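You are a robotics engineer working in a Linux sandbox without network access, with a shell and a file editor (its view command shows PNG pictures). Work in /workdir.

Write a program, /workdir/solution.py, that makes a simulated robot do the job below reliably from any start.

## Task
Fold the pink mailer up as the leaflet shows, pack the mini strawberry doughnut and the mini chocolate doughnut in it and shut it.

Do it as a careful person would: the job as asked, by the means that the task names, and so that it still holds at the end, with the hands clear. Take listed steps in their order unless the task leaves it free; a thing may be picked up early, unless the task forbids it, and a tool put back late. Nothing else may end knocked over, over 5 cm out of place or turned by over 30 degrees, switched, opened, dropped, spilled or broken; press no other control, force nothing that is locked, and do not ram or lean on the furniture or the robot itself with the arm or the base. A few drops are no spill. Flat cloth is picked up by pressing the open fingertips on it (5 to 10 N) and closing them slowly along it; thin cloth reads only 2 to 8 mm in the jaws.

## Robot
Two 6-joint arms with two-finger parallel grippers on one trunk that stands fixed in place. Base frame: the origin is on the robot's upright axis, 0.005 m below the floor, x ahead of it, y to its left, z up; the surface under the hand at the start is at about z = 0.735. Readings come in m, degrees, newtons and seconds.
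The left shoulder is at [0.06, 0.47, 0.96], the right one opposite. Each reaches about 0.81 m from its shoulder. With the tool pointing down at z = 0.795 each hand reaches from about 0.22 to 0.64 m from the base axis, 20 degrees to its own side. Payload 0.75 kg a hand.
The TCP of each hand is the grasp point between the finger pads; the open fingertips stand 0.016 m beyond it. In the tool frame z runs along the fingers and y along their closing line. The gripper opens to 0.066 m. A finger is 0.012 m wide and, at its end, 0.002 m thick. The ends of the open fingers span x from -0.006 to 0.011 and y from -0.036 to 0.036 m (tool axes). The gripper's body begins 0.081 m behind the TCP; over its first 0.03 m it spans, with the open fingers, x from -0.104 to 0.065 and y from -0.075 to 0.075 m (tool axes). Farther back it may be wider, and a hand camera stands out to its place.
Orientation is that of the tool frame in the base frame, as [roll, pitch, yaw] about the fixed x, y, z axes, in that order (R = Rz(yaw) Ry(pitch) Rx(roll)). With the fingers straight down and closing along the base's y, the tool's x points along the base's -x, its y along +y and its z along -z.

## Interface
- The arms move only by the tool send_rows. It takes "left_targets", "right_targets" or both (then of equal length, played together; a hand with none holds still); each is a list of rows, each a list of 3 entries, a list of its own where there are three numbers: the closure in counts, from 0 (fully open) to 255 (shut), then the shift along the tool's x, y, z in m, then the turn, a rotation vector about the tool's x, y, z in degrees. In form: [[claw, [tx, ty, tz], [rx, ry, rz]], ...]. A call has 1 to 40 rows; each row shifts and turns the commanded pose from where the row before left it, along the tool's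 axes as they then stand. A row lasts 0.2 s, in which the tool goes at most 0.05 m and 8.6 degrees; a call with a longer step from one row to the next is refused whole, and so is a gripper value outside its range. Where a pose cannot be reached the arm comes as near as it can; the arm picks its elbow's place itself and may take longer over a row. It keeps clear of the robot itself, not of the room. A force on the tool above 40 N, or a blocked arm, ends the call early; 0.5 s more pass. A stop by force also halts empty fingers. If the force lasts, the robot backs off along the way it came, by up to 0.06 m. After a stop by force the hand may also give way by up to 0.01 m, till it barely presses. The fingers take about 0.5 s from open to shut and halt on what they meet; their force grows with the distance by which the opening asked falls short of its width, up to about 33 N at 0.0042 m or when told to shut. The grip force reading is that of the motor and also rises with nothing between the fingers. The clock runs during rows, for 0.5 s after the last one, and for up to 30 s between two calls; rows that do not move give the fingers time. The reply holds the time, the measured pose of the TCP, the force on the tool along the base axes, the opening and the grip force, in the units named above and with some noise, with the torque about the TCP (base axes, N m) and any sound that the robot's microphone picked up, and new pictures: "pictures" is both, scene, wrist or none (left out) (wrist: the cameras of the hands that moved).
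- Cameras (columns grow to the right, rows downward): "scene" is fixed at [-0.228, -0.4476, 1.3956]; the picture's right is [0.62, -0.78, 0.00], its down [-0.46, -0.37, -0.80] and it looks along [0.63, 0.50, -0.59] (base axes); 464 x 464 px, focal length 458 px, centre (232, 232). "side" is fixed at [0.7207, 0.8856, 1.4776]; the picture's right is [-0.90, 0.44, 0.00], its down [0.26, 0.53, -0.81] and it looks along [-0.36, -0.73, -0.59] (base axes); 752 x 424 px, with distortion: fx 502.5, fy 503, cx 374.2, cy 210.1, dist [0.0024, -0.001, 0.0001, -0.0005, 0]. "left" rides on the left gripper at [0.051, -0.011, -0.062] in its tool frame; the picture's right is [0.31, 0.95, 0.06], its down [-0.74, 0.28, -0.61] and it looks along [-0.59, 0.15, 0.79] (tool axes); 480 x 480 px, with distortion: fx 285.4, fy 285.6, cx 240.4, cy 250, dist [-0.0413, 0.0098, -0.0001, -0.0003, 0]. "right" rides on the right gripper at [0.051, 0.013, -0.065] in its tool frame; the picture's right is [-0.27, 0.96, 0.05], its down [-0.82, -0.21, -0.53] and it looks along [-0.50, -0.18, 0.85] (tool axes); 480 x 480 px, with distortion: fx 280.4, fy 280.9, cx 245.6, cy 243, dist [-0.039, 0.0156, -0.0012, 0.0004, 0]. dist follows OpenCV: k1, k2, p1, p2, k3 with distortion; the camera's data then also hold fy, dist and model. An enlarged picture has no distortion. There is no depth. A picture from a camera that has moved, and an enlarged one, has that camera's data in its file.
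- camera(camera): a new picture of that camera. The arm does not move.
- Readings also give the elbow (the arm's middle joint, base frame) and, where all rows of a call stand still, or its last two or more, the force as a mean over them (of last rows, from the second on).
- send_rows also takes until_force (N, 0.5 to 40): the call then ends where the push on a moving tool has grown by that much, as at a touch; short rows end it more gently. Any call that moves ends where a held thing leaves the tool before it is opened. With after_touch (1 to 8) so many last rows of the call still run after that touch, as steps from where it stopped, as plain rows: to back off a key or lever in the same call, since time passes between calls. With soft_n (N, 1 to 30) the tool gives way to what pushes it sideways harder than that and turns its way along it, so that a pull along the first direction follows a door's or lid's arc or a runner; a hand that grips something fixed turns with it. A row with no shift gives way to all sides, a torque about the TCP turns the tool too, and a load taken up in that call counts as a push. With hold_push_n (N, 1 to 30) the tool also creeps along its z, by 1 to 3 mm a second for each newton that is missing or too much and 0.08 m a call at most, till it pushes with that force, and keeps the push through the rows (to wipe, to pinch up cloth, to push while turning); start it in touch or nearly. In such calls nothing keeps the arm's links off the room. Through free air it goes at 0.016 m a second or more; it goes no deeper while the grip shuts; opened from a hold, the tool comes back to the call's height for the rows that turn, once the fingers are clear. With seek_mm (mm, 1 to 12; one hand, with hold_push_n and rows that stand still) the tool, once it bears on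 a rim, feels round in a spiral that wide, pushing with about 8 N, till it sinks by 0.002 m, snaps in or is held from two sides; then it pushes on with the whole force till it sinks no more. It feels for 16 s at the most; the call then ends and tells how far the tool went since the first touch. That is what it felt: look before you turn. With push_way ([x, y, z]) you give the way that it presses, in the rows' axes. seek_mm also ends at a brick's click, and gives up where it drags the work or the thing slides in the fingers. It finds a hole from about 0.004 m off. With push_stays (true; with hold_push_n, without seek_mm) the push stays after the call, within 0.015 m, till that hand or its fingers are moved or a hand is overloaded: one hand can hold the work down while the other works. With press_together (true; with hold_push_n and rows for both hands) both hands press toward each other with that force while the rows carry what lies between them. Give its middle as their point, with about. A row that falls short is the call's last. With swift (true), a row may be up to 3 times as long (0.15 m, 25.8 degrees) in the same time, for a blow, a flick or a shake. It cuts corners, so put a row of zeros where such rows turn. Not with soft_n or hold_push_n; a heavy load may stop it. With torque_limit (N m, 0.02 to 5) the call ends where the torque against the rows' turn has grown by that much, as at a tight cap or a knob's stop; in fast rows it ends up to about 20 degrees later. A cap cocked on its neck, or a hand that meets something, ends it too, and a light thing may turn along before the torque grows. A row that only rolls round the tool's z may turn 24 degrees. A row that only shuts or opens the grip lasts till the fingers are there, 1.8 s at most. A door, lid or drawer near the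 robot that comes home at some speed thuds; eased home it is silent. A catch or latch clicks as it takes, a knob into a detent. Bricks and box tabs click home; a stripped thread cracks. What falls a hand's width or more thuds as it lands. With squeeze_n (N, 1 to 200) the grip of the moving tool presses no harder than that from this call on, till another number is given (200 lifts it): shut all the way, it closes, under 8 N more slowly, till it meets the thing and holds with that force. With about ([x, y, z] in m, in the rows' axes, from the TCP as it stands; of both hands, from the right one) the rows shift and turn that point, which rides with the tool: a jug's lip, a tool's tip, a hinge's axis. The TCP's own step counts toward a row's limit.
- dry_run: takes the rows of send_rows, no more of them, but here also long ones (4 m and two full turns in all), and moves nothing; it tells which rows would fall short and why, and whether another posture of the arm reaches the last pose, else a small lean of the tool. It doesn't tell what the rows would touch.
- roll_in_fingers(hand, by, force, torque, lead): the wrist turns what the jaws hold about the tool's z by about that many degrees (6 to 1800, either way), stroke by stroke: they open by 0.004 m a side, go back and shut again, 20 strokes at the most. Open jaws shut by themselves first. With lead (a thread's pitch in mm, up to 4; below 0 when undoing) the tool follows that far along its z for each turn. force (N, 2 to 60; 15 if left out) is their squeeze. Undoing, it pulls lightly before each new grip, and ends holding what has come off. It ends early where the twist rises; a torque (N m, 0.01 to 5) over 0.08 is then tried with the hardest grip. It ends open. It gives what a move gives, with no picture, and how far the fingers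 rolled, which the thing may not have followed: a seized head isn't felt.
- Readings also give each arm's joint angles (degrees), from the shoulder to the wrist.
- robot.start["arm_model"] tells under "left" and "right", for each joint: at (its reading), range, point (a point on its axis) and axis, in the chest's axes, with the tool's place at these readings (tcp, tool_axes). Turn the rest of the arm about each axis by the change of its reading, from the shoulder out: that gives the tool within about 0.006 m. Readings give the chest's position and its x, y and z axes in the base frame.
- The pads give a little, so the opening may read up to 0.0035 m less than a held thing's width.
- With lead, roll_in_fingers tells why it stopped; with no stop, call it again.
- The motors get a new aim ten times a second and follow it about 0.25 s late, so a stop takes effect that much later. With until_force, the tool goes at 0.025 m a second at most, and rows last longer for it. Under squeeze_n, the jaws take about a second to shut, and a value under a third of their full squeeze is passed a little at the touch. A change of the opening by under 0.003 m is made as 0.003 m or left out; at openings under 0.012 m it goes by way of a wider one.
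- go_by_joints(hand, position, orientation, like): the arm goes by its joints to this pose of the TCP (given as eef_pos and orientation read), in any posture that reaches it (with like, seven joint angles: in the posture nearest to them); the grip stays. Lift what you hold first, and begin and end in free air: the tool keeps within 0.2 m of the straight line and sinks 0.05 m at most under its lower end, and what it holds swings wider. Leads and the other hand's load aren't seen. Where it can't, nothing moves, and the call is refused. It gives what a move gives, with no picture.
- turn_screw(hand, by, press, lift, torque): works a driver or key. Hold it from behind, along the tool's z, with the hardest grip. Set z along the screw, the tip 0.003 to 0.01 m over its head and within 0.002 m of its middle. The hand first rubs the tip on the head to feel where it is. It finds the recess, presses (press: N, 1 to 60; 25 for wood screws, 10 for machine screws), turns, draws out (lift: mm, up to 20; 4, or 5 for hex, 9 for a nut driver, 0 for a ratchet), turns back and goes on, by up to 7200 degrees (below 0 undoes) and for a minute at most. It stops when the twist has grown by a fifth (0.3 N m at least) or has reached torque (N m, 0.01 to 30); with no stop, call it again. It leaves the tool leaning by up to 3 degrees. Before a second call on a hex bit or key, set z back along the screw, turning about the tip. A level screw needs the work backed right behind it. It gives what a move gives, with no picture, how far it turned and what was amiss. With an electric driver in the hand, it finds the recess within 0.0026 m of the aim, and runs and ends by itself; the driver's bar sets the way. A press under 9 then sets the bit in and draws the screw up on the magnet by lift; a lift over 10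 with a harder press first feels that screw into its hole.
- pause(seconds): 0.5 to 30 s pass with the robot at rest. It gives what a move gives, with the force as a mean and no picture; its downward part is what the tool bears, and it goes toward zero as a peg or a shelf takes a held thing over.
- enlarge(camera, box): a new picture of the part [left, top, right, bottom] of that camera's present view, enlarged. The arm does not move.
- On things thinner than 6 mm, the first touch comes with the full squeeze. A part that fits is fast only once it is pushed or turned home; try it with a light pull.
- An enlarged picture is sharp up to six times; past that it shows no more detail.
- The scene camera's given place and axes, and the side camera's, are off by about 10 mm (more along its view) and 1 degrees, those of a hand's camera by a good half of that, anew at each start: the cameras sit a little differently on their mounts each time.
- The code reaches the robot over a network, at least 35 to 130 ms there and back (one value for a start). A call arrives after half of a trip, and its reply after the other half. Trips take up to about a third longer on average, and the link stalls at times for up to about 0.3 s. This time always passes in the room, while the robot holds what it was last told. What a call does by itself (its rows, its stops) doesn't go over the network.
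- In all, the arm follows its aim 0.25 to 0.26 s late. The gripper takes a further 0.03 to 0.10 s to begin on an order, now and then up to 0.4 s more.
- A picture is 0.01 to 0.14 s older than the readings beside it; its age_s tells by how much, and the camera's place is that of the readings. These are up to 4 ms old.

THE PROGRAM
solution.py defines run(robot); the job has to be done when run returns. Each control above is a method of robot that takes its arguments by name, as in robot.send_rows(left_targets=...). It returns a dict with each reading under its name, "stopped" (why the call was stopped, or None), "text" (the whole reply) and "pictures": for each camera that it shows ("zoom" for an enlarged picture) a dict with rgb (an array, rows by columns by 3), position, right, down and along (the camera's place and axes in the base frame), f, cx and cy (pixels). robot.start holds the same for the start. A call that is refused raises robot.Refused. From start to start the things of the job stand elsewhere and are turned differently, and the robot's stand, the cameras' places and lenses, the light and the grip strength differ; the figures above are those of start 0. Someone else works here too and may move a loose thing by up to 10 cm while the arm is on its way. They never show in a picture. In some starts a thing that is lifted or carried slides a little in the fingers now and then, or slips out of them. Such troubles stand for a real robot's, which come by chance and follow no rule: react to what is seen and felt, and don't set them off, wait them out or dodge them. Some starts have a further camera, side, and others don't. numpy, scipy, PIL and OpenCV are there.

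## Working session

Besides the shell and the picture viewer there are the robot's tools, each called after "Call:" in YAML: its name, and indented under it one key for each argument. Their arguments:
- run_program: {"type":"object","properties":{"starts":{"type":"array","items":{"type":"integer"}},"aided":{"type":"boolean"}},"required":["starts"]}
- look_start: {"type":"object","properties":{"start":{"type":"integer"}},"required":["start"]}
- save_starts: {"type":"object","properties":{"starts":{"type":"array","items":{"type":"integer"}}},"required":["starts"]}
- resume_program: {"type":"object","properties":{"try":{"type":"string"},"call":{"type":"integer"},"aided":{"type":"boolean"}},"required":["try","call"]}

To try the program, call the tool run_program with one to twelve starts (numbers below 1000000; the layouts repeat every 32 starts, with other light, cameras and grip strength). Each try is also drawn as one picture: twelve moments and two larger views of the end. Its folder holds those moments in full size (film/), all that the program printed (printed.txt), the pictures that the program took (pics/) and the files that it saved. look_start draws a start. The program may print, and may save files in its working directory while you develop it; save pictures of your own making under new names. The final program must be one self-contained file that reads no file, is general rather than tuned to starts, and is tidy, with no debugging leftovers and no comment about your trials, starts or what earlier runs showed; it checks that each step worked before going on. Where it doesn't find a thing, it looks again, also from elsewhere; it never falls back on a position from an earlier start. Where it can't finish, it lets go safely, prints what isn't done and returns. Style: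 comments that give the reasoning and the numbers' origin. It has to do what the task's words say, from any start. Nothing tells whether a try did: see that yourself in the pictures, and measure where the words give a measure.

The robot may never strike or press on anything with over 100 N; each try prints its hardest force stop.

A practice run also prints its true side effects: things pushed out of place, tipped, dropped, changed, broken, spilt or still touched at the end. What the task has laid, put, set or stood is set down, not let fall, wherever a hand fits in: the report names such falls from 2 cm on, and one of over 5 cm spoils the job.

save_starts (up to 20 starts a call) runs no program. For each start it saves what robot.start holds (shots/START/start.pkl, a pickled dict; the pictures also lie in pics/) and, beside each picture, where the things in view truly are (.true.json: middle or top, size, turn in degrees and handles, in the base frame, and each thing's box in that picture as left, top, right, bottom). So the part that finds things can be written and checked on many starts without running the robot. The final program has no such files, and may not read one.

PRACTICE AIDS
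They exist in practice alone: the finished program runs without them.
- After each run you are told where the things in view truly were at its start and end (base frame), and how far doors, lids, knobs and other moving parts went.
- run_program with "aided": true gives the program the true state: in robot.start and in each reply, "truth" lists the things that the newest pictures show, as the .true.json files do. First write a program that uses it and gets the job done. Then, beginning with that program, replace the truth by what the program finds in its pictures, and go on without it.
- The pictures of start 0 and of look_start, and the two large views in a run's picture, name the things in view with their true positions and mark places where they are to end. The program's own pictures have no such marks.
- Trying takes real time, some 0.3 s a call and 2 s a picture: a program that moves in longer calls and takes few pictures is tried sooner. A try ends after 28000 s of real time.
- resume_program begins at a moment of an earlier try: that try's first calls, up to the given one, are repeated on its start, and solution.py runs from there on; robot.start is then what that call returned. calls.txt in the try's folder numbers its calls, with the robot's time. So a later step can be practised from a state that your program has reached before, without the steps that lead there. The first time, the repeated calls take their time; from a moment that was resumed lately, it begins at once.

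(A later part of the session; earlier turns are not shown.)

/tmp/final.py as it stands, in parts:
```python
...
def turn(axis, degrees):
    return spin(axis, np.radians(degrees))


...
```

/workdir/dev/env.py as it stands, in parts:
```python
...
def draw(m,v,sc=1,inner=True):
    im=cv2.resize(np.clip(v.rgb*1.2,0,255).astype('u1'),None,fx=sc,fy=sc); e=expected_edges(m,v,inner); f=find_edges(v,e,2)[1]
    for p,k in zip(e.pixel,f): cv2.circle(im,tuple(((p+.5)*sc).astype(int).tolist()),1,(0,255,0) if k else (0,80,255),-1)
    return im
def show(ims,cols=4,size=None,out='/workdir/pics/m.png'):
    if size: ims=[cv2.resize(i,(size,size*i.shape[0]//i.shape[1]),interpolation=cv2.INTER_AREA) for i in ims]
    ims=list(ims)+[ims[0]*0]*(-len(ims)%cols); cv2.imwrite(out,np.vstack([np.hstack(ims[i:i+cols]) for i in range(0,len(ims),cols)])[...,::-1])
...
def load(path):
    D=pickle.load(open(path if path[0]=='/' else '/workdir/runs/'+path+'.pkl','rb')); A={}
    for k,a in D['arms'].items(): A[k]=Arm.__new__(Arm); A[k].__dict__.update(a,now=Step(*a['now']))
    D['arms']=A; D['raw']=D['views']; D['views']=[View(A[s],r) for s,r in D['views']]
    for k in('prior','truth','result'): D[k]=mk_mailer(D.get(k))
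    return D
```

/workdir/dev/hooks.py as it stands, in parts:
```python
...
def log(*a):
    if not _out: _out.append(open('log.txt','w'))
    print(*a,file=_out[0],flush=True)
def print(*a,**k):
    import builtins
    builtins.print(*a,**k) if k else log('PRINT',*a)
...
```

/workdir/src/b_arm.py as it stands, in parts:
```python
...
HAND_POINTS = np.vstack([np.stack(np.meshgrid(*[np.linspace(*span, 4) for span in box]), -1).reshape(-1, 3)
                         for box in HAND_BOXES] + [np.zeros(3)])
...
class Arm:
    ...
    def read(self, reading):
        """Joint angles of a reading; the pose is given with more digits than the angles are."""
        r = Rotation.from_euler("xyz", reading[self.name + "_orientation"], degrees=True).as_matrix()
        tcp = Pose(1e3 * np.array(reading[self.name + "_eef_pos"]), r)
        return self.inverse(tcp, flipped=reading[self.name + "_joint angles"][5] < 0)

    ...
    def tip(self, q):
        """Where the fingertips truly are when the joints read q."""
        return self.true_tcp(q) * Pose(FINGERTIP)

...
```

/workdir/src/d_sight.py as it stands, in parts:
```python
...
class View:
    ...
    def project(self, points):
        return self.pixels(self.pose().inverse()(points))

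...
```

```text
truly, at the end (base frame, m): pink mailer middle [0.356, -0.033, 0.73], turned -92.0 degrees; mini strawberry doughnut middle [0.355, -0.072, 0.746], turned 86.0 degrees; pink mailer inside top [0.36, -0.033, 0.731], turned -92.0 degrees; mini chocolate doughnut middle [0.357, 0.006, 0.746], turned -89.0 degrees; pink mailer right wall top middle [0.352, -0.123, 0.8], turned to 94.8 degrees (shut 90.0, open 0.0); pink mailer left wall top middle [0.359, 0.057, 0.8], turned to 94.7 degrees (shut 90.0, open 0.0); pink mailer right outer wall middle [0.352, -0.126, 0.765], turned to 89.6 degrees (shut 90.0, open 0.0); pink mailer right lid wing middle [0.356, -0.11, 0.773], turned to 101.1 degrees (shut 90.0, open 0.0); pink mailer right inner wall middle [0.353, -0.119, 0.766], turned to 84.6 degrees (shut 90.0, open 0.0); pink mailer right front ear middle [0.325, -0.122, 0.764], turned to 89.4 degrees (shut 90.0, open 0.0); pink mailer left outer wall middle [0.359, 0.061, 0.765], turned to 89.6 degrees (shut 90.0, open 0.0); pink mailer right back ear middle [0.378, -0.124, 0.763], turned to 89.4 degrees (shut 90.0, open 0.0); pink mailer left lid wing middle [0.361, 0.045, 0.773], turned to 99.4 degrees (shut 90.0, open 0.0); pink mailer left front ear middle [0.332, 0.058, 0.764], turned to 89.4 degrees (shut 90.0, open 0.0); pink mailer left inner wall middle [0.359, 0.053, 0.766], turned to 84.7 degrees (shut 90.0, open 0.0); pink mailer left back ear middle [0.385, 0.056, 0.763], turned to 89.4 degrees (shut 90.0, open 0.0)
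truly, parts that move: pink mailer right inner wall turns from 90 (shut) to 0 (open) degrees: -0 at the start, -0 to 108.3 on the way, 84.6 at the end; pink mailer right wall top turns from 90 (shut) to 0 (open) degrees: -0 at the start, -0 to 99.2 on the way, 94.8 at the end; pink mailer right outer wall turns from 90 (shut) to 0 (open) degrees: -0 at the start, -0 to 90.6 on the way, 89.6 at the end; pink mailer right back ear turns from 90 (shut) to 0 (open) degrees: 0 at the start, -2.6 to 154.6 on the way, 89.4 at the end; pink mailer right front ear turns from 90 (shut) to 0 (open) degrees: -0 at the start, -1.4 to 164.9 on the way, 89.4 at the end; pink mailer right lid wing turns from 90 (shut) to 0 (open) degrees: 0 at the start, -3.5 to 172 on the way, 101.1 at the end; pink mailer back wall turns from 90 (shut) to 0 (open) degrees: -0 at the start, -0 to 136.4 on the way, 91.1 at the end; pink mailer front wall turns from 90 (shut) to 0 (open) degrees: -0 at the start, -0 to 135.5 on the way, 89.3 at the end

start 116: the program ran to its end; ended at 1299 s after 632 calls; force stops 0; side effects: none; picture: runs/074_start116/film.png
truly, at the start (base frame, m): pink mailer middle [0.348, -0.013, 0.724], turned -67.0 degrees; mini strawberry doughnut middle [0.312, 0.261, 0.737], turned -64.0 degrees; pink mailer inside top [0.352, -0.011, 0.726], turned -67.0 degrees; mini chocolate doughnut middle [0.628, -0.222, 0.737], turned 6.0 degrees; pink mailer right front ear middle [0.315, -0.147, 0.724], turned to -0.0 degrees (shut 90.0, open 0.0); pink mailer right outer wall middle [0.398, -0.132, 0.724], turned to -0.0 degrees (shut 90.0, open 0.0); pink mailer left outer wall middle [0.299, 0.106, 0.724], turned to -0.0 degrees (shut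 90.0, open 0.0); pink mailer left back ear middle [0.381, 0.12, 0.724], turned to 0.0 degrees (shut 90.0, open 0.0); pink mailer left wall top middle [0.284, 0.142, 0.724], turned to -0.0 degrees (shut 90.0, open 0.0); pink mailer right wall top middle [0.412, -0.168, 0.724], turned to -0.0 degrees (shut 90.0, open 0.0); pink mailer front wall middle [0.272, -0.045, 0.724], turned to -0.0 degrees (shut 90.0, open 0.0); pink mailer left inner wall middle [0.269, 0.177, 0.724], turned to -0.0 degrees (shut 90.0, open 0.0); pink mailer right inner wall middle [0.427, -0.203, 0.724], turned to -0.0 degrees (shut 90.0, open 0.0); pink mailer right back ear middle [0.466, -0.084, 0.724], turned to 0.0 degrees (shut 90.0, open 0.0); pink mailer left lid wing middle [0.458, 0.149, 0.724], turned to 0.0 degrees (shut 90.0, open 0.0); pink mailer left front ear middle [0.231, 0.058, 0.724], turned to -0.0 degrees (shut 90.0, open 0.0)
truly, at the end (base frame, m): pink mailer middle [0.369, -0.021, 0.724], turned -93.0 degrees; mini strawberry doughnut middle [0.372, 0.017, 0.74], turned -92.0 degrees; pink mailer inside top [0.373, -0.021, 0.726], turned -93.0 degrees; mini chocolate doughnut middle [0.364, -0.057, 0.74], turned -9.0 degrees; pink mailer right wall top middle [0.363, -0.111, 0.795], turned to 94.8 degrees (shut 90.0, open 0.0); pink mailer left wall top middle [0.374, 0.069, 0.795], turned to 94.6 degrees (shut 90.0, open 0.0); pink mailer right outer wall middle [0.363, -0.114, 0.76], turned to 89.6 degrees (shut 90.0, open 0.0); pink mailer right lid wing middle [0.367, -0.098, 0.768], turned to 101.2 degrees (shut 90.0, open 0.0); pink mailer right inner wall middle [0.364, -0.107, 0.76], turned to 84.6 degrees (shut 90.0, open 0.0); pink mailer right front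 ear middle [0.336, -0.109, 0.758], turned to 89.4 degrees (shut 90.0, open 0.0); pink mailer right back ear middle [0.389, -0.113, 0.758], turned to 89.4 degrees (shut 90.0, open 0.0); pink mailer left outer wall middle [0.374, 0.072, 0.76], turned to 89.6 degrees (shut 90.0, open 0.0); pink mailer left lid wing middle [0.376, 0.057, 0.768], turned to 98.0 degrees (shut 90.0, open 0.0); pink mailer left front ear middle [0.347, 0.07, 0.758], turned to 89.4 degrees (shut 90.0, open 0.0); pink mailer left inner wall middle [0.374, 0.065, 0.76], turned to 84.8 degrees (shut 90.0, open 0.0); pink mailer left back ear middle [0.4, 0.067, 0.758], turned to 89.4 degrees (shut 90.0, open 0.0)
truly, parts that move: pink mailer right front ear turns from 90 (shut) to 0 (open) degrees: -0 at the start, -0.1 to 166.1 on the way, 89.4 at the end; pink mailer right outer wall turns from 90 (shut) to 0 (open) degrees: -0 at the start, -0 to 90.6 on the way, 89.6 at the end; pink mailer left outer wall turns from 90 (shut) to 0 (open) degrees: -0 at the start, -0 to 90.4 on the way, 89.6 at the end; pink mailer left back ear turns from 90 (shut) to 0 (open) degrees: 0 at the start, -2.5 to 153.6 on the way, 89.4 at the end; pink mailer left wall top turns from 90 (shut) to 0 (open) degrees: -0 at the start, -0 to 98.9 on the way, 94.6 at the end; pink mailer right wall top turns from 90 (shut) to 0 (open) degrees: -0 at the start, -0 to 99.3 on the way, 94.8 at the end; pink mailer front wall turns from 90 (shut) to 0 (open) degrees: -0 at the start, -0 to 134.3 on the way, 89.3 at the end; pink mailer left inner wall turns from 90 (shut) to 0 (open) degrees: -0 at the start, -0 to 110.4 on the way, 84.8 at the end

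start 118: the program ran to its end; ended at 1598 s after 794 calls; force stops 0; side effects: none; picture: runs/074_start118/film.png
truly, at the start (base frame, m): pink mailer middle [0.26, 0.129, 0.74], turned -62.0 degrees; mini strawberry doughnut middle [0.236, 0.355, 0.752], turned 28.0 degrees; pink mailer inside top [0.264, 0.131, 0.741], turned -62.0 degrees; mini chocolate doughnut middle [0.458, -0.015, 0.752], turned 173.0 degrees; pink mailer right outer wall middle [0.321, 0.015, 0.74], turned to -0.0 degrees (shut 90.0, open 0.0); pink mailer right front ear middle [0.241, -0.007, 0.74], turned to -0.0 degrees (shut 90.0, open 0.0); pink mailer right wall top middle [0.34, -0.019, 0.74], turned to -0.0 degrees (shut 90.0, open 0.0); pink mailer right inner wall middle [0.358, -0.053, 0.74], turned to -0.0 degrees (shut 90.0, open 0.0); pink mailer right back ear middle [0.384, 0.07, 0.74], turned to 0.0 degrees (shut 90.0, open 0.0); pink mailer front wall middle [0.187, 0.089, 0.74], turned to -0.0 degrees (shut 90.0, open 0.0); pink mailer back wall middle [0.334, 0.168, 0.74], turned to -0.0 degrees (shut 90.0, open 0.0); pink mailer right lid wing middle [0.455, 0.111, 0.74], turned to 0.0 degrees (shut 90.0, open 0.0); pink mailer lid middle [0.405, 0.207, 0.74], turned to -0.0 degrees (shut 90.0, open 0.0); pink mailer left front ear middle [0.136, 0.188, 0.74], turned to -0.0 degrees (shut 90.0, open 0.0); pink mailer left outer wall middle [0.199, 0.242, 0.74], turned to -0.0 degrees (shut 90.0, open 0.0); pink mailer left back ear middle [0.28, 0.265, 0.74], turned to 0.0 degrees (shut 90.0, open 0.0)
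truly, at the end (base frame, m): pink mailer middle [0.371, -0.044, 0.74], turned -87.0 degrees; pink mailer inside top [0.375, -0.044, 0.741], turned -87.0 degrees; mini chocolate doughnut middle [0.367, -0.083, 0.755], turned 98.0 degrees; pink mailer right wall top middle [0.376, -0.134, 0.81], turned to 94.4 degrees (shut 90.0, open 0.0); pink mailer left wall top middle [0.365, 0.046, 0.81], turned to 94.8 degrees (shut 90.0, open 0.0); pink mailer right outer wall middle [0.376, -0.138, 0.775], turned to 89.6 degrees (shut 90.0, open 0.0); pink mailer right front ear middle [0.349, -0.136, 0.774], turned to 89.4 degrees (shut 90.0, open 0.0); pink mailer right lid wing middle [0.378, -0.121, 0.783], turned to 101.0 degrees (shut 90.0, open 0.0); pink mailer left outer wall middle [0.365, 0.049, 0.775], turned to 89.6 degrees (shut 90.0, open 0.0); pink mailer right inner wall middle [0.376, -0.131, 0.775], turned to 85.0 degrees (shut 90.0, open 0.0); pink mailer left lid wing middle [0.369, 0.034, 0.783], turned to 99.0 degrees (shut 90.0, open 0.0); pink mailer left inner wall middle [0.365, 0.042, 0.775], turned to 84.6 degrees (shut 90.0, open 0.0); pink mailer right back ear middle [0.402, -0.133, 0.773], turned to 89.4 degrees (shut 90.0, open 0.0); pink mailer left back ear middle [0.391, 0.047, 0.773], turned to 89.4 degrees (shut 90.0, open 0.0); pink mailer lid middle [0.371, -0.044, 0.809], turned to 91.5 degrees (shut 90.0, open 0.0); pink mailer front wall middle [0.323, -0.047, 0.775], turned to 89.3 degrees (shut 90.0, open 0.0)
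truly, parts that move: pink mailer right outer wall turns from 90 (shut) to 0 (open) degrees: -0 at the start, -0 to 90.5 on the way, 89.6 at the end; pink mailer right front ear turns from 90 (shut) to 0 (open) degrees: -0 at the start, -0.1 to 160.9 on the way, 89.4 at the end; pink mailer right wall top turns from 90 (shut) to 0 (open) degrees: -0 at the start, -0 to 99.5 on the way, 94.4 at the end; pink mailer right inner wall turns from 90 (shut) to 0 (open) degrees: -0 at the start, -0 to 107.2 on the way, 85 at the end; pink mailer right back ear turns from 90 (shut) to 0 (open) degrees: 0 at the start, -3.1 to 156.7 on the way, 89.4 at the end; pink mailer front wall turns from 90 (shut) to 0 (open) degrees: -0 at the start, -0 to 134.9 on the way, 89.3 at the end; pink mailer back wall turns from 90 (shut) to 0 (open) degrees: -0 at the start, -0 to 137.1 on the way, 91.1 at the end; pink mailer right lid wing turns from 90 (shut) to 0 (open) degrees: 0 at the start, -14 to 172 on the way, 101 at the end

start 125: the program ran to its end; ended at 1562 s after 734 calls; force stops 0; side effects: none; picture: runs/074_start125/film.png
truly, at the start (base frame, m): pink mailer middle [0.302, -0.149, 0.726], turned -95.0 degrees; mini strawberry doughnut middle [0.516, -0.455, 0.738], turned 20.0 degrees; pink mailer inside top [0.306, -0.149, 0.727], turned -95.0 degrees; mini chocolate doughnut middle [0.602, 0.063, 0.738], turned -88.0 degrees; pink mailer right inner wall middle [0.286, -0.354, 0.726], turned to -0.0 degrees (shut 90.0, open 0.0); pink mailer right lid wing middle [0.456, -0.269, 0.726], turned to 0.0 degrees (shut 90.0, open 0.0); pink mailer right back ear middle [0.375, -0.266, 0.726], turned to 0.0 degrees (shut 90.0, open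 0.0); pink mailer right wall top middle [0.289, -0.316, 0.726], turned to -0.0 degrees (shut 90.0, open 0.0); pink mailer right outer wall middle [0.292, -0.278, 0.726], turned to -0.0 degrees (shut 90.0, open 0.0); pink mailer lid middle [0.466, -0.162, 0.726], turned to -0.0 degrees (shut 90.0, open 0.0); pink mailer right front ear middle [0.212, -0.253, 0.726], turned to -0.0 degrees (shut 90.0, open 0.0); pink mailer back wall middle [0.385, -0.156, 0.726], turned to -0.0 degrees (shut 90.0, open 0.0); pink mailer tuck flap middle [0.544, -0.168, 0.726], turned to -0.0 degrees (shut 90.0, open 0.0); leaflet middle [0.744, -0.2, 0.857], turned -97.0 degrees
truly, at the end (base frame, m): pink mailer middle [0.358, -0.025, 0.726], turned -88.0 degrees; mini strawberry doughnut middle [0.358, -0.063, 0.741], turned 1.0 degrees; pink mailer inside top [0.362, -0.024, 0.727], turned -88.0 degrees; mini chocolate doughnut middle [0.357, 0.01, 0.741], turned -86.0 degrees; pink mailer left wall top middle [0.355, 0.066, 0.796], turned to 94.8 degrees (shut 90.0, open 0.0); pink mailer right wall top middle [0.361, -0.115, 0.796], turned to 94.7 degrees (shut 90.0, open 0.0); pink mailer left outer wall middle [0.355, 0.069, 0.761], turned to 89.6 degrees (shut 90.0, open 0.0); pink mailer left lid wing middle [0.358, 0.052, 0.769], turned to 101.2 degrees (shut 90.0, open 0.0); pink mailer left inner wall middle [0.355, 0.062, 0.761], turned to 84.6 degrees (shut 90.0, open 0.0); pink mailer right outer wall middle [0.361, -0.118, 0.761], turned to 89.6 degrees (shut 90.0, open 0.0); pink mailer left front ear middle [0.328, 0.065, 0.76], turned to 89.4 degrees (shut 90.0, open 0.0); pink mailer left back ear middle [0.381, 0.066, 0.759], turned to 89.4 degrees (shut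 90.0, open 0.0); pink mailer right lid wing middle [0.363, -0.101, 0.769], turned to 101.1 degrees (shut 90.0, open 0.0); pink mailer right front ear middle [0.334, -0.116, 0.76], turned to 89.4 degrees (shut 90.0, open 0.0); pink mailer right inner wall middle [0.361, -0.111, 0.761], turned to 84.7 degrees (shut 90.0, open 0.0); pink mailer right back ear middle [0.387, -0.114, 0.759], turned to 89.4 degrees (shut 90.0, open 0.0)
truly, parts that move: pink mailer right inner wall turns from 90 (shut) to 0 (open) degrees: -0 at the start, -0 to 107.5 on the way, 84.7 at the end; pink mailer right lid wing turns from 90 (shut) to 0 (open) degrees: 0 at the start, -14 to 172 on the way, 101.1 at the end; pink mailer right back ear turns from 90 (shut) to 0 (open) degrees: 0 at the start, -3.3 to 158.1 on the way, 89.4 at the end; pink mailer right wall top turns from 90 (shut) to 0 (open) degrees: -0 at the start, -0.1 to 99.8 on the way, 94.7 at the end; pink mailer right outer wall turns from 90 (shut) to 0 (open) degrees: -0 at the start, -0 to 90.5 on the way, 89.6 at the end; pink mailer lid turns from 90 (shut) to 0 (open) degrees: -0 at the start, -3.3 to 91.5 on the way, 91.5 at the end; pink mailer right front ear turns from 90 (shut) to 0 (open) degrees: -0 at the start, -1.1 to 156.9 on the way, 89.4 at the end; pink mailer back wall turns from 90 (shut) to 0 (open) degrees: -0 at the start, -0 to 136.5 on the way, 91.1 at the end

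start 127: the program ran to its end; ended at 1390 s after 657 calls; force stops 0; side effects: none; picture: runs/074_start127/film.png
truly, at the start (base frame, m): pink mailer middle [0.281, -0.032, 0.739], turned -69.0 degrees; mini strawberry doughnut middle [0.371, -0.299, 0.752], turned 44.0 degrees; pink mailer inside top [0.285, -0.031, 0.741], turned -69.0 degrees; mini chocolate doughnut middle [0.443, 0.271, 0.752], turned 162.0 degrees; pink mailer right inner wall middle [0.354, -0.225, 0.739], turned to -0.0 degrees (shut 90.0, open 0.0); pink mailer right wall top middle [0.341, -0.189, 0.739], turned to -0.0 degrees (shut 90.0, open 0.0); pink mailer left back ear middle [0.318, 0.1, 0.739], turned to 0.0 degrees (shut 90.0, open 0.0); pink mailer right outer wall middle [0.327, -0.153, 0.739], turned to -0.0 degrees (shut 90.0, open 0.0); pink mailer left lid wing middle [0.395, 0.126, 0.739], turned to 0.0 degrees (shut 90.0, open 0.0); pink mailer back wall middle [0.359, -0.003, 0.739], turned to -0.0 degrees (shut 90.0, open 0.0); pink mailer right back ear middle [0.397, -0.107, 0.739], turned to 0.0 degrees (shut 90.0, open 0.0); pink mailer left outer wall middle [0.235, 0.088, 0.739], turned to -0.0 degrees (shut 90.0, open 0.0); pink mailer lid middle [0.435, 0.026, 0.739], turned to -0.0 degrees (shut 90.0, open 0.0); pink mailer left wall top middle [0.221, 0.124, 0.739], turned to -0.0 degrees (shut 90.0, open 0.0); pink mailer right front ear middle [0.244, -0.165, 0.739], turned to -0.0 degrees (shut 90.0, open 0.0); pink mailer left inner wall middle [0.208, 0.16, 0.739], turned to -0.0 degrees (shut 90.0, open 0.0)
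truly, at the end (base frame, m): pink mailer middle [0.357, 0.021, 0.739], turned -86.0 degrees; pink mailer inside top [0.361, 0.022, 0.741], turned -86.0 degrees; mini chocolate doughnut middle [0.359, 0.063, 0.755], turned -175.0 degrees; pink mailer left wall top middle [0.352, 0.111, 0.81], turned to 94.8 degrees (shut 90.0, open 0.0); pink mailer right wall top middle [0.363, -0.069, 0.81], turned to 94.7 degrees (shut 90.0, open 0.0); pink mailer left outer wall middle [0.352, 0.115, 0.775], turned to 89.6 degrees (shut 90.0, open 0.0); pink mailer left lid wing middle [0.355, 0.098, 0.783], turned to 101.1 degrees (shut 90.0, open 0.0); pink mailer right outer wall middle [0.363, -0.072, 0.775], turned to 89.6 degrees (shut 90.0, open 0.0); pink mailer left inner wall middle [0.352, 0.108, 0.775], turned to 84.6 degrees (shut 90.0, open 0.0); pink mailer right lid wing middle [0.365, -0.056, 0.783], turned to 100.3 degrees (shut 90.0, open 0.0); pink mailer left front ear middle [0.325, 0.11, 0.774], turned to 89.4 degrees (shut 90.0, open 0.0); pink mailer right front ear middle [0.336, -0.07, 0.774], turned to 89.4 degrees (shut 90.0, open 0.0); pink mailer left back ear middle [0.378, 0.113, 0.773], turned to 89.4 degrees (shut 90.0, open 0.0); pink mailer right inner wall middle [0.363, -0.065, 0.775], turned to 84.7 degrees (shut 90.0, open 0.0); pink mailer right back ear middle [0.389, -0.067, 0.773], turned to 89.4 degrees (shut 90.0, open 0.0); pink mailer lid middle [0.358, 0.021, 0.808], turned to 91.5 degrees (shut 90.0, open 0.0)
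truly, parts that move: pink mailer right inner wall turns from 90 (shut) to 0 (open) degrees: -0 at the start, -0 to 104.1 on the way, 84.7 at the end; pink mailer right wall top turns from 90 (shut) to 0 (open) degrees: -0 at the start, -0 to 99.8 on the way, 94.7 at the end; pink mailer left back ear turns from 90 (shut) to 0 (open) degrees: 0 at the start, -2.8 to 156 on the way, 89.4 at the end; pink mailer right outer wall turns from 90 (shut) to 0 (open) degrees: -0 at the start, -0 to 90.4 on the way, 89.6 at the end; pink mailer left lid wing turns from 90 (shut) to 0 (open) degrees: 0 at the start, -3.1 to 172 on the way, 101.1 at the end; pink mailer back wall turns from 90 (shut) to 0 (open) degrees: -0 at the start, -0 to 136.6 on the way, 91.1 at the end; pink mailer right back ear turns from 90 (shut) to 0 (open) degrees: 0 at the start, -3.7 to 152.9 on the way, 89.4 at the end; pink mailer left outer wall turns from 90 (shut) to 0 (open) degrees: -0 at the start, -0 to 90.6 on the way, 89.6 at the end

start 97: the program ran to its end; ended at 1639 s after 904 calls; force stops 0; side effects: none; picture: runs/074_start97/film.png
truly, at the start (base frame, m): pink mailer middle [0.282, 0.1, 0.727], turned -78.0 degrees; mini strawberry doughnut middle [0.438, -0.132, 0.74], turned -66.0 degrees; pink mailer inside top [0.286, 0.101, 0.729], turned -78.0 degrees; mini chocolate doughnut middle [0.461, 0.337, 0.74], turned 117.0 degrees; pink mailer right wall top middle [0.318, -0.064, 0.727], turned to -0.0 degrees (shut 90.0, open 0.0); pink mailer right outer wall middle [0.31, -0.026, 0.727], turned to -0.0 degrees (shut 90.0, open 0.0); pink mailer left lid wing middle [0.419, 0.24, 0.727], turned to 0.0 degrees (shut 90.0, open 0.0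); pink mailer right back ear middle [0.386, 0.009, 0.727], turned to 0.0 degrees (shut 90.0, open 0.0); pink mailer right inner wall middle [0.326, -0.101, 0.727], turned to -0.0 degrees (shut 90.0, open 0.0); pink mailer left back ear middle [0.338, 0.226, 0.727], turned to 0.0 degrees (shut 90.0, open 0.0); pink mailer right front ear middle [0.226, -0.026, 0.727], turned to -0.0 degrees (shut 90.0, open 0.0); pink mailer right lid wing middle [0.465, 0.03, 0.727], turned to 0.0 degrees (shut 90.0, open 0.0); pink mailer lid middle [0.443, 0.135, 0.727], turned to -0.0 degrees (shut 90.0, open 0.0); pink mailer left outer wall middle [0.255, 0.226, 0.727], turned to -0.0 degrees (shut 90.0, open 0.0); pink mailer left wall top middle [0.246, 0.264, 0.727], turned to -0.0 degrees (shut 90.0, open 0.0); pink mailer back wall middle [0.363, 0.118, 0.727], turned to -0.0 degrees (shut 90.0, open 0.0)
truly, at the end (base frame, m): pink mailer middle [0.35, 0.046, 0.727], turned -90.0 degrees; mini strawberry doughnut middle [0.347, 0.01, 0.743], turned -94.0 degrees; pink mailer inside top [0.354, 0.046, 0.729], turned -90.0 degrees; mini chocolate doughnut middle [0.355, 0.166, 0.74], turned 90.0 degrees; pink mailer left lid wing middle [0.398, 0.153, 0.843], turned to 0.3 degrees (shut 90.0, open 0.0); pink mailer left wall top middle [0.351, 0.136, 0.798], turned to 94.0 degrees (shut 90.0, open 0.0); pink mailer tuck flap middle [0.397, 0.046, 0.922], turned to -0.0 degrees (shut 90.0, open 0.0); pink mailer left outer wall middle [0.351, 0.139, 0.763], turned to 89.6 degrees (shut 90.0, open 0.0); pink mailer left inner wall middle [0.351, 0.132, 0.763], turned to 85.4 degrees (shut 90.0, open 0.0); pink mailer left front ear middle [0.324, 0.136, 0.761], turned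 to 89.9 degrees (shut 90.0, open 0.0); pink mailer left back ear middle [0.377, 0.136, 0.761], turned to 89.6 degrees (shut 90.0, open 0.0); pink mailer lid middle [0.398, 0.046, 0.844], turned to 0.1 degrees (shut 90.0, open 0.0); pink mailer front wall middle [0.303, 0.046, 0.762], turned to 90.5 degrees (shut 90.0, open 0.0); pink mailer back wall middle [0.398, 0.046, 0.763], turned to 90.0 degrees (shut 90.0, open 0.0); pink mailer right wall top middle [0.35, -0.044, 0.798], turned to 94.6 degrees (shut 90.0, open 0.0); pink mailer right lid wing middle [0.398, -0.062, 0.843], turned to -1.4 degrees (shut 90.0, open 0.0)
truly, parts that move: pink mailer right wall top turns from 90 (shut) to 0 (open) degrees: -0 at the start, -0 to 99.5 on the way, 94.6 at the end; pink mailer right outer wall turns from 90 (shut) to 0 (open) degrees: -0 at the start, -0.1 to 90.6 on the way, 89.6 at the end; pink mailer left lid wing turns from 90 (shut) to 0 (open) degrees: 0 at the start, -0.1 to 1.1 on the way, 0.3 at the end; pink mailer right back ear turns from 90 (shut) to 0 (open) degrees: 0 at the start, -3.8 to 154.6 on the way, 89.4 at the end; pink mailer right inner wall turns from 90 (shut) to 0 (open) degrees: -0 at the start, -0 to 106.3 on the way, 84.8 at the end; pink mailer left back ear turns from 90 (shut) to 0 (open) degrees: 0 at the start, -2.9 to 155.4 on the way, 89.6 at the end; pink mailer right front ear turns from 90 (shut) to 0 (open) degrees: -0 at the start, -0.2 to 161.3 on the way, 89.4 at the end; pink mailer right lid wing turns from 90 (shut) to 0 (open) degrees: 0 at the start, -3.2 to 4.4 on the way, -1.4 at the end

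start 102: the program ran to its end; ended at 1350 s after 630 calls; force stops 0; side effects: none; picture: runs/074_start102/film.png
truly, at the start (base frame, m): pink mailer middle [0.28, 0.017, 0.738], turned -109.0 degrees; mini strawberry doughnut middle [0.472, -0.26, 0.751], turned 52.0 degrees; pink mailer inside top [0.284, 0.016, 0.74], turned -109.0 degrees; mini chocolate doughnut middle [0.51, 0.193, 0.751], turned 140.0 degrees; pink mailer left inner wall middle [0.346, 0.212, 0.738], turned to -0.0 degrees (shut 90.0, open 0.0); pink mailer left wall top middle [0.334, 0.176, 0.738], turned to -0.0 degrees (shut 90.0, open 0.0); pink mailer left outer wall middle [0.321, 0.139, 0.738], turned to -0.0 degrees (shut 90.0, open 0.0); pink mailer left back ear middle [0.393, 0.096, 0.738], turned to 0.0 degrees (shut 90.0, open 0.0); pink mailer left front ear middle [0.238, 0.148, 0.738], turned to -0.0 degrees (shut 90.0, open 0.0); pink mailer left lid wing middle [0.469, 0.067, 0.738], turned to 0.0 degrees (shut 90.0, open 0.0); pink mailer right back ear middle [0.322, -0.114, 0.738], turned to 0.0 degrees (shut 90.0, open 0.0); pink mailer right lid wing middle [0.4, -0.138, 0.738], turned to 0.0 degrees (shut 90.0, open 0.0); pink mailer right outer wall middle [0.239, -0.105, 0.738], turned to -0.0 degrees (shut 90.0, open 0.0); pink mailer right wall top middle [0.226, -0.142, 0.738], turned to -0.0 degrees (shut 90.0, open 0.0); pink mailer back wall middle [0.359, -0.01, 0.738], turned to -0.0 degrees (shut 90.0, open 0.0); pink mailer lid middle [0.436, -0.036, 0.738], turned to -0.0 degrees (shut 90.0, open 0.0)
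truly, at the end (base frame, m): pink mailer middle [0.371, 0.012, 0.738], turned -87.0 degrees; mini strawberry doughnut middle [0.375, -0.024, 0.754], turned 91.0 degrees; pink mailer inside top [0.375, 0.012, 0.74], turned -87.0 degrees; mini chocolate doughnut middle [0.377, 0.054, 0.754], turned 0.0 degrees; pink mailer left wall top middle [0.367, 0.102, 0.809], turned to 94.8 degrees (shut 90.0, open 0.0); pink mailer right wall top middle [0.375, -0.078, 0.809], turned to 94.7 degrees (shut 90.0, open 0.0); pink mailer right outer wall middle [0.375, -0.081, 0.774], turned to 89.6 degrees (shut 90.0, open 0.0); pink mailer left outer wall middle [0.367, 0.106, 0.774], turned to 89.6 degrees (shut 90.0, open 0.0); pink mailer right lid wing middle [0.377, -0.068, 0.781], turned to 93.2 degrees (shut 90.0, open 0.0); pink mailer left lid wing middle [0.37, 0.09, 0.782], turned to 100.3 degrees (shut 90.0, open 0.0); pink mailer right inner wall middle [0.375, -0.074, 0.774], turned to 84.7 degrees (shut 90.0, open 0.0); pink mailer left inner wall middle [0.367, 0.099, 0.774], turned to 84.6 degrees (shut 90.0, open 0.0); pink mailer left front ear middle [0.34, 0.101, 0.772], turned to 89.4 degrees (shut 90.0, open 0.0); pink mailer left back ear middle [0.393, 0.103, 0.772], turned to 89.4 degrees (shut 90.0, open 0.0); pink mailer right back ear middle [0.401, -0.077, 0.772], turned to 89.4 degrees (shut 90.0, open 0.0); pink mailer lid middle [0.371, 0.012, 0.807], turned to 91.5 degrees (shut 90.0, open 0.0)
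truly, parts that move: pink mailer left inner wall turns from 90 (shut) to 0 (open) degrees: -0 at the start, -0 to 99.6 on the way, 84.6 at the end; pink mailer left wall top turns from 90 (shut) to 0 (open) degrees: -0 at the start, -0 to 99.3 on the way, 94.8 at the end; pink mailer left outer wall turns from 90 (shut) to 0 (open) degrees: -0 at the start, -0 to 90.5 on the way, 89.6 at the end; pink mailer left back ear turns from 90 (shut) to 0 (open) degrees: 0 at the start, -2.8 to 154.2 on the way, 89.4 at the end; pink mailer left front ear turns from 90 (shut) to 0 (open) degrees: -0 at the start, -1 to 163.7 on the way, 89.4 at the end; pink mailer left lid wing turns from 90 (shut) to 0 (open) degrees: 0 at the start, -1.3 to 170.6 on the way, 100.3 at the end; pink mailer right back ear turns from 90 (shut) to 0 (open) degrees: 0 at the start, -3.7 to 153.1 on the way, 89.4 at the end; pink mailer right lid wing turns from 90 (shut) to 0 (open) degrees: 0 at the start, -16.8 to 158.8 on the way, 93.2 at the end
```

```bash
cd /workdir; grep -h -c . /dev/null; for r in runs/074_*; do echo "$(basename $r): $(grep -E 'PRINT|Trouble|Error' $r/log.txt | cut -c1-110 | sort | uniq -c | tr '\n' ';') $(grep -c 'SAVED end' $r/log.txt)"; done; echo; dev/lg 074 98 | sed -n '/SAVED rolls/,$p' | cut -c1-200;  echo; dev/lg 074 97 | sed -n '/SAVED box/,$p' | cut -c1-200
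```

```text
0
074_start100:       1 PRINT Trying again: a doughnut has been moved; 1
074_start101:  1
074_start102:  1
074_start103:  1
074_start107:  1
074_start110:       1 PRINT Trying again: a doughnut has been moved;      1 PRINT Trying again: the mailer has moved; 1
074_start116:  1
074_start118:  1
074_start125:  1
074_start127:  1
074_start97:       1 PRINT Trying again: the mailer has moved;      6 PRINT Trying again: there is no room within reach to put a doughnut aside;      1 achieve:1862 < pack_doughnuts:2065 < exp:2305 Trouble('it is not so that both doughnuts are in the box'); 0
074_start98:      10 PRINT Trying again: the left hand has no room at [223.  56. 826.];      4 PRINT Trying again: the left hand has no room at [223.  57. 826.];      1 PRINT Trying again: the mailer has moved;      1 achieve:1862 < pack_doughnuts:2065 < exp:2305 Trouble('it is not so that both doughnuts are in the box'); 0

SAVED rolls 452
hold_front#458 0.74 (369.4 45.4 -0.4) front=93 back=62 Lo=89
 squared#465 e[-2 0 -2] w0.0 e[-1 -2 1] w2.5
 squared#466 e[-6 -2 -3] w0.0 e[5 -6 1] w2.5
 squared#467 e[1 -1 3] w0.0 e[4 -6 1] w2.5
 squared#468 e[0 -1 2] w0.0 e[4 -5 1] w2.5
square_up#483 0.82 (368.1 42.5 1.0) back=91 flap=3 Li=100
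seat_tabs#488 0.83 (368.7 45.5 0.3) front=95 Lw=-3 Lo=86 Lt=76 Li=98
 seated#492 e[-0 -0 -1] w46.1 e[-0 0 -2] w45.0
seat_tabs#506 0.82 (369.7 43.0 1.1) front=97 Lw=-0 Lo=88 Lt=89 Li=90 Rt=90 Ri=90
SAVED box 506
nut [596 219] [596 219 90]
under [-1 0]
 picked#517 e[2 -2 2] w50.4
pack#520 0.87 (316.9 32.9 42.0) front=91 Ro=89
PRINT the mailer has moved
achieve#530 0.90 (314.1 30.3 45.0) back=92 flap=-2
inside true
nut [358 192] [350 196 93]
nut [362 -384] [351 -394 117]
PRINT the left hand has no room at [223 57 826]
achieve#584 0.85 (314.5 30.3 45.3) flap=1 Li=88 Rw=1
PRINT the left hand has no room at [223 56 826]
achieve#593 0.86 (314.5 30.2 45.3) Lt=93 Li=86
PRINT the left hand has no room at [223 56 826]
achieve#602 0.87 (314.4 30.2 45.3) 
PRINT the left hand has no room at [223 56 826]
achieve#611 0.84 (314.4 30.1 45.3) 
PRINT the left hand has no room at [223 56 826]
achieve#620 0.85 (314.6 30.3 45.3) 
PRINT the left hand has no room at [223 56 826]
achieve#629 0.86 (314.3 30.5 45.4) 
PRINT the left hand has no room at [223 57 826]
achieve#638 0.85 (314.3 30.6 45.4) 
PRINT the left hand has no room at [223 57 826]
achieve#647 0.86 (314.3 30.4 45.3) 
PRINT the left hand has no room at [223 57 826]
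achieve#656 0.85 (314.3 30.2 45.4) 
PRINT the left hand has no room at [223 56 826]
achieve#665 0.85 (314.4 30.3 45.4) 
PRINT the left hand has no room at [223 56 826]
achieve#674 0.85 (314.5 30.2 45.2) 
PRINT the left hand has no room at [223 56 826]
achieve#683 0.87 (314.2 30.1 45.4) 
PRINT the left hand has no room at [223 56 826]
achieve#692 0.86 (314.4 29.9 45.2) 
PRINT the left hand has no room at [223 56 826]
achieve#701 0.86 (314.4 29.9 45.3) 
pack_doughnuts:2065 < exp:2305 Trouble('it is not so that both doughnuts are in the box')

SAVED box 499
nut [490 -229] [490 -229 87]
under [0 0]
 picked#510 e[2 -4 1] w50.4
pack#513 0.75 (361.0 44.3 -2.5) flap=-0 Lo=88 Ro=92
pack#515 0.79 (361.1 46.1 -2.5) front=93 flap=2 Rw=-1
 in#516 e[0 -2 1] w50.4
pack#523 0.77 (358.3 47.2 -2.2) Ro=89
inside [-4 -37] true
nut [491 360] [491 359 117]
under [0 1]
 picked#539 e[3 -1 1] w50.4
pack#542 0.83 (358.1 49.0 -2.0) Lo=84 Lt=86
pack#544 0.83 (375.3 -18.9 -0.1) flap=0 Lw=0 Lo=86
PRINT the mailer has moved
achieve#555 0.80 (376.1 -31.1 0.4) front=93 lid=-0 flap=4 Lw=2 Lo=83 Li=91
inside [-3 -36] true
nut [370 128] [363 134 90]
hold_front#600 0.83 (356.3 41.1 -0.1) front=89 Lo=87
fetch_back#607 0.84 (356.4 49.0 0.0) front=91 Lfe=94 Lo=89 Lt=85 Rt=85
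inside [-5 -38] true
nut [363 134] [360 164 99]
PRINT there is no room within reach to put a doughnut aside
achieve#622 0.85 (356.5 48.6 -0.2) 
inside [-5 -38] true
nut [370 172] [360 166 90]
nut [360 166] [361 166 90]
PRINT there is no room within reach to put a doughnut aside
achieve#671 0.80 (356.5 49.1 0.1) Lt=82 Rt=83
inside [-5 -39] true
nut [370 172] [360 166 90]
nut [360 166] [361 166 90]
PRINT there is no room within reach to put a doughnut aside
achieve#720 0.82 (356.7 46.5 -0.1) Lt=86 Li=93
inside [-5 -36] true
nut [370 172] [361 166 90]
nut [361 166] [360 166 90]
PRINT there is no room within reach to put a doughnut aside
achieve#769 0.81 (356.7 47.0 -0.2) 
inside [-5 -36] true
nut [370 172] [361 166 90]
nut [361 166] [361 166 90]
PRINT there is no room within reach to put a doughnut aside
achieve#818 0.85 (357.0 46.9 -0.1) 
inside [-5 -36] true
nut [370 172] [360 166 90]
nut [360 166] [361 166 90]
PRINT there is no room within reach to put a doughnut aside
achieve#867 0.83 (357.0 46.5 -0.1) 
inside [-5 -36] true
nut [370 172] [361 166 90]
pack_doughnuts:2065 < exp:2305 Trouble('it is not so that both doughnuts are in the box')
```

```bash
cd /workdir && sed -n 515,523p runs/074_start98/calls.txt | cut -c1-260; echo; sed -n 538,549p runs/074_start97/calls.txt | cut -c1-260; OMP_NUM_THREADS=1 python3 - <<'E'
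exec(open('dev/env.py').read())
ims=[]
for p in ('074_start98/see_0506','074_start98/see_0520','074_start97/see_0542','074_start97/see_0544'):
    D=load(p); print(p,[v.arm.name for v in D['views']])
    v=D['views'][-1]; im=draw(D['result'],v,2); a=D['arms'][1]
    for q in v.project(a.tip(a.now.q)(HAND_POINTS)): cv2.circle(im,tuple((q*2).astype(int).tolist()),2,(255,255,0),-1)
    ims.append(im[:720,120:840])
show(ims,2,600)
E
```

```text
515 1079.8 s camera
516 1083.1 s send_rows
517 1087.2 s send_rows
518 1088.7 s send_rows
519 1097.1 s send_rows
520 1097.3 s camera
521 1099.7 s send_rows
522 1101.6 s send_rows
523 1103.6 s send_rows

538 1107.7 s send_rows
539 1111.9 s send_rows
540 1113.3 s send_rows
541 1120.4 s send_rows
542 1120.5 s camera
543 1124.0 s send_rows
544 1124.2 s camera
545 1125.9 s send_rows
546 1130.9 s send_rows
547 1132.7 s send_rows
548 1134.8 s send_rows
549 1136.6 s send_rows
074_start98/see_0506 ['left', 'right']
074_start98/see_0520 ['right']
074_start97/see_0542 ['right']
074_start97/see_0544 ['right']
```

View /workdir/pics/m.png

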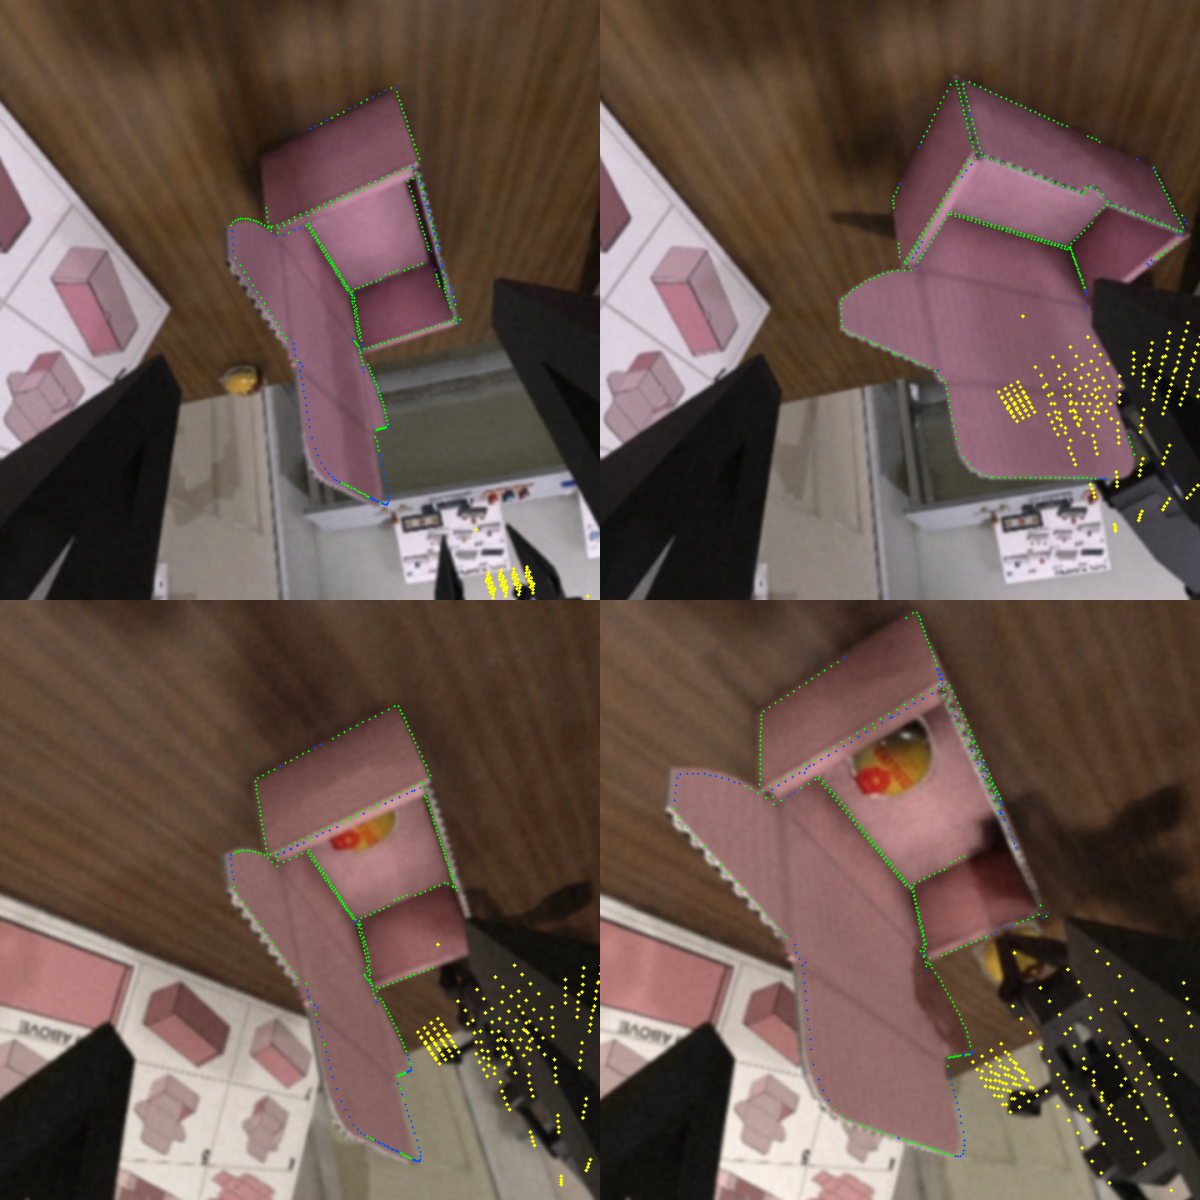

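```bash
cd /workdir && dev/lg 074 110 | grep -B4 -A3 'mailer has moved' | cut -c1-150; for r in runs/070_* runs/068_*; do awk -v r=$r '/^(seat_tabs|pack)#/{gsub(/[()]/,"");if(n&&(($3-x)^2+($4-y)^2>200))print r,p," -> ",$1,$3,$4,$5; x=$3;y=$4;n=1;p=$1" "$3" "$4" "$5}' $r/log.txt; done; OMP_NUM_THREADS=1 python3 - <<'E'
exec(open('dev/env.py').read())
ims=[]
for p,s in (('074_start97/see_0544',1),('074_start97/see_0515',-1),('074_start103/see_%04d'%[int(l.split('#')[1].split()[0]) for l in open('runs/074_start103/log.txt') if l.startswith('pack#')][1],0)):
    D=load(p); v=D['views'][-1]; a=D['arms'][-v.arm.side]; T=a.tip(a.read(D['raw'][-1][1])); print(p,T.p,a.tip(a.now.q).p,D['raw'][-1][1][a.name+'_width'],D['raw'][-1][1][a.name+'_ft_force'])
    im=cv2.resize(np.clip(D['raw'][-1][1]['pictures'][v.arm.name]['rgb']*1.7,0,255).astype('u1'),None,fx=5,fy=5,interpolation=cv2.INTER_CUBIC)
    for z,c in((-4,(0,255,255)),(16,(0,255,0))):
        for q in v.project(np.array([T.p+z*Z+turn(Z,k)@(25*X) for k in range(0,360,20)])): cv2.circle(im,tuple(((q+.5)*5).astype(int).tolist()),2,c,-1)
    x,y=(v.project(T.p[None])[0]*5).astype(int); ims.append(im[y-200:y+200,x-200:x+200])
show(ims,3)
E
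```

```text
nut [586 150] [586 150 105]
under [0 2]
 picked#704 e[2 -2 2] w50.4
pack#708 0.82 (335.5 -43.6 11.9) Ro=88
PRINT the mailer has moved
achieve#718 0.79 (336.9 -46.1 11.6) Lo=82 Rt=85
inside [-2 -37] true
nut [342 112] [336 120 90]
runs/070_start49 seat_tabs#584 370.8 29.1 2.5  ->  pack#703 373.5 96.9 -1.7
074_start97/see_0544 [358.99  85.71 817.97] [358.41  86.03 814.53] 0.0504 [-3.1, 5.5, 3.7]
074_start97/see_0515 [358.62   7.75 814.8 ] [358.41   7.39 814.53] 0.0504 [-3.2, -6.2, -0.5]
074_start103/see_0519 [377.69 -30.54 820.74] [376.94 -30.54 819.48] 0.0504 [-2.3, -5.3, 0.4]
```

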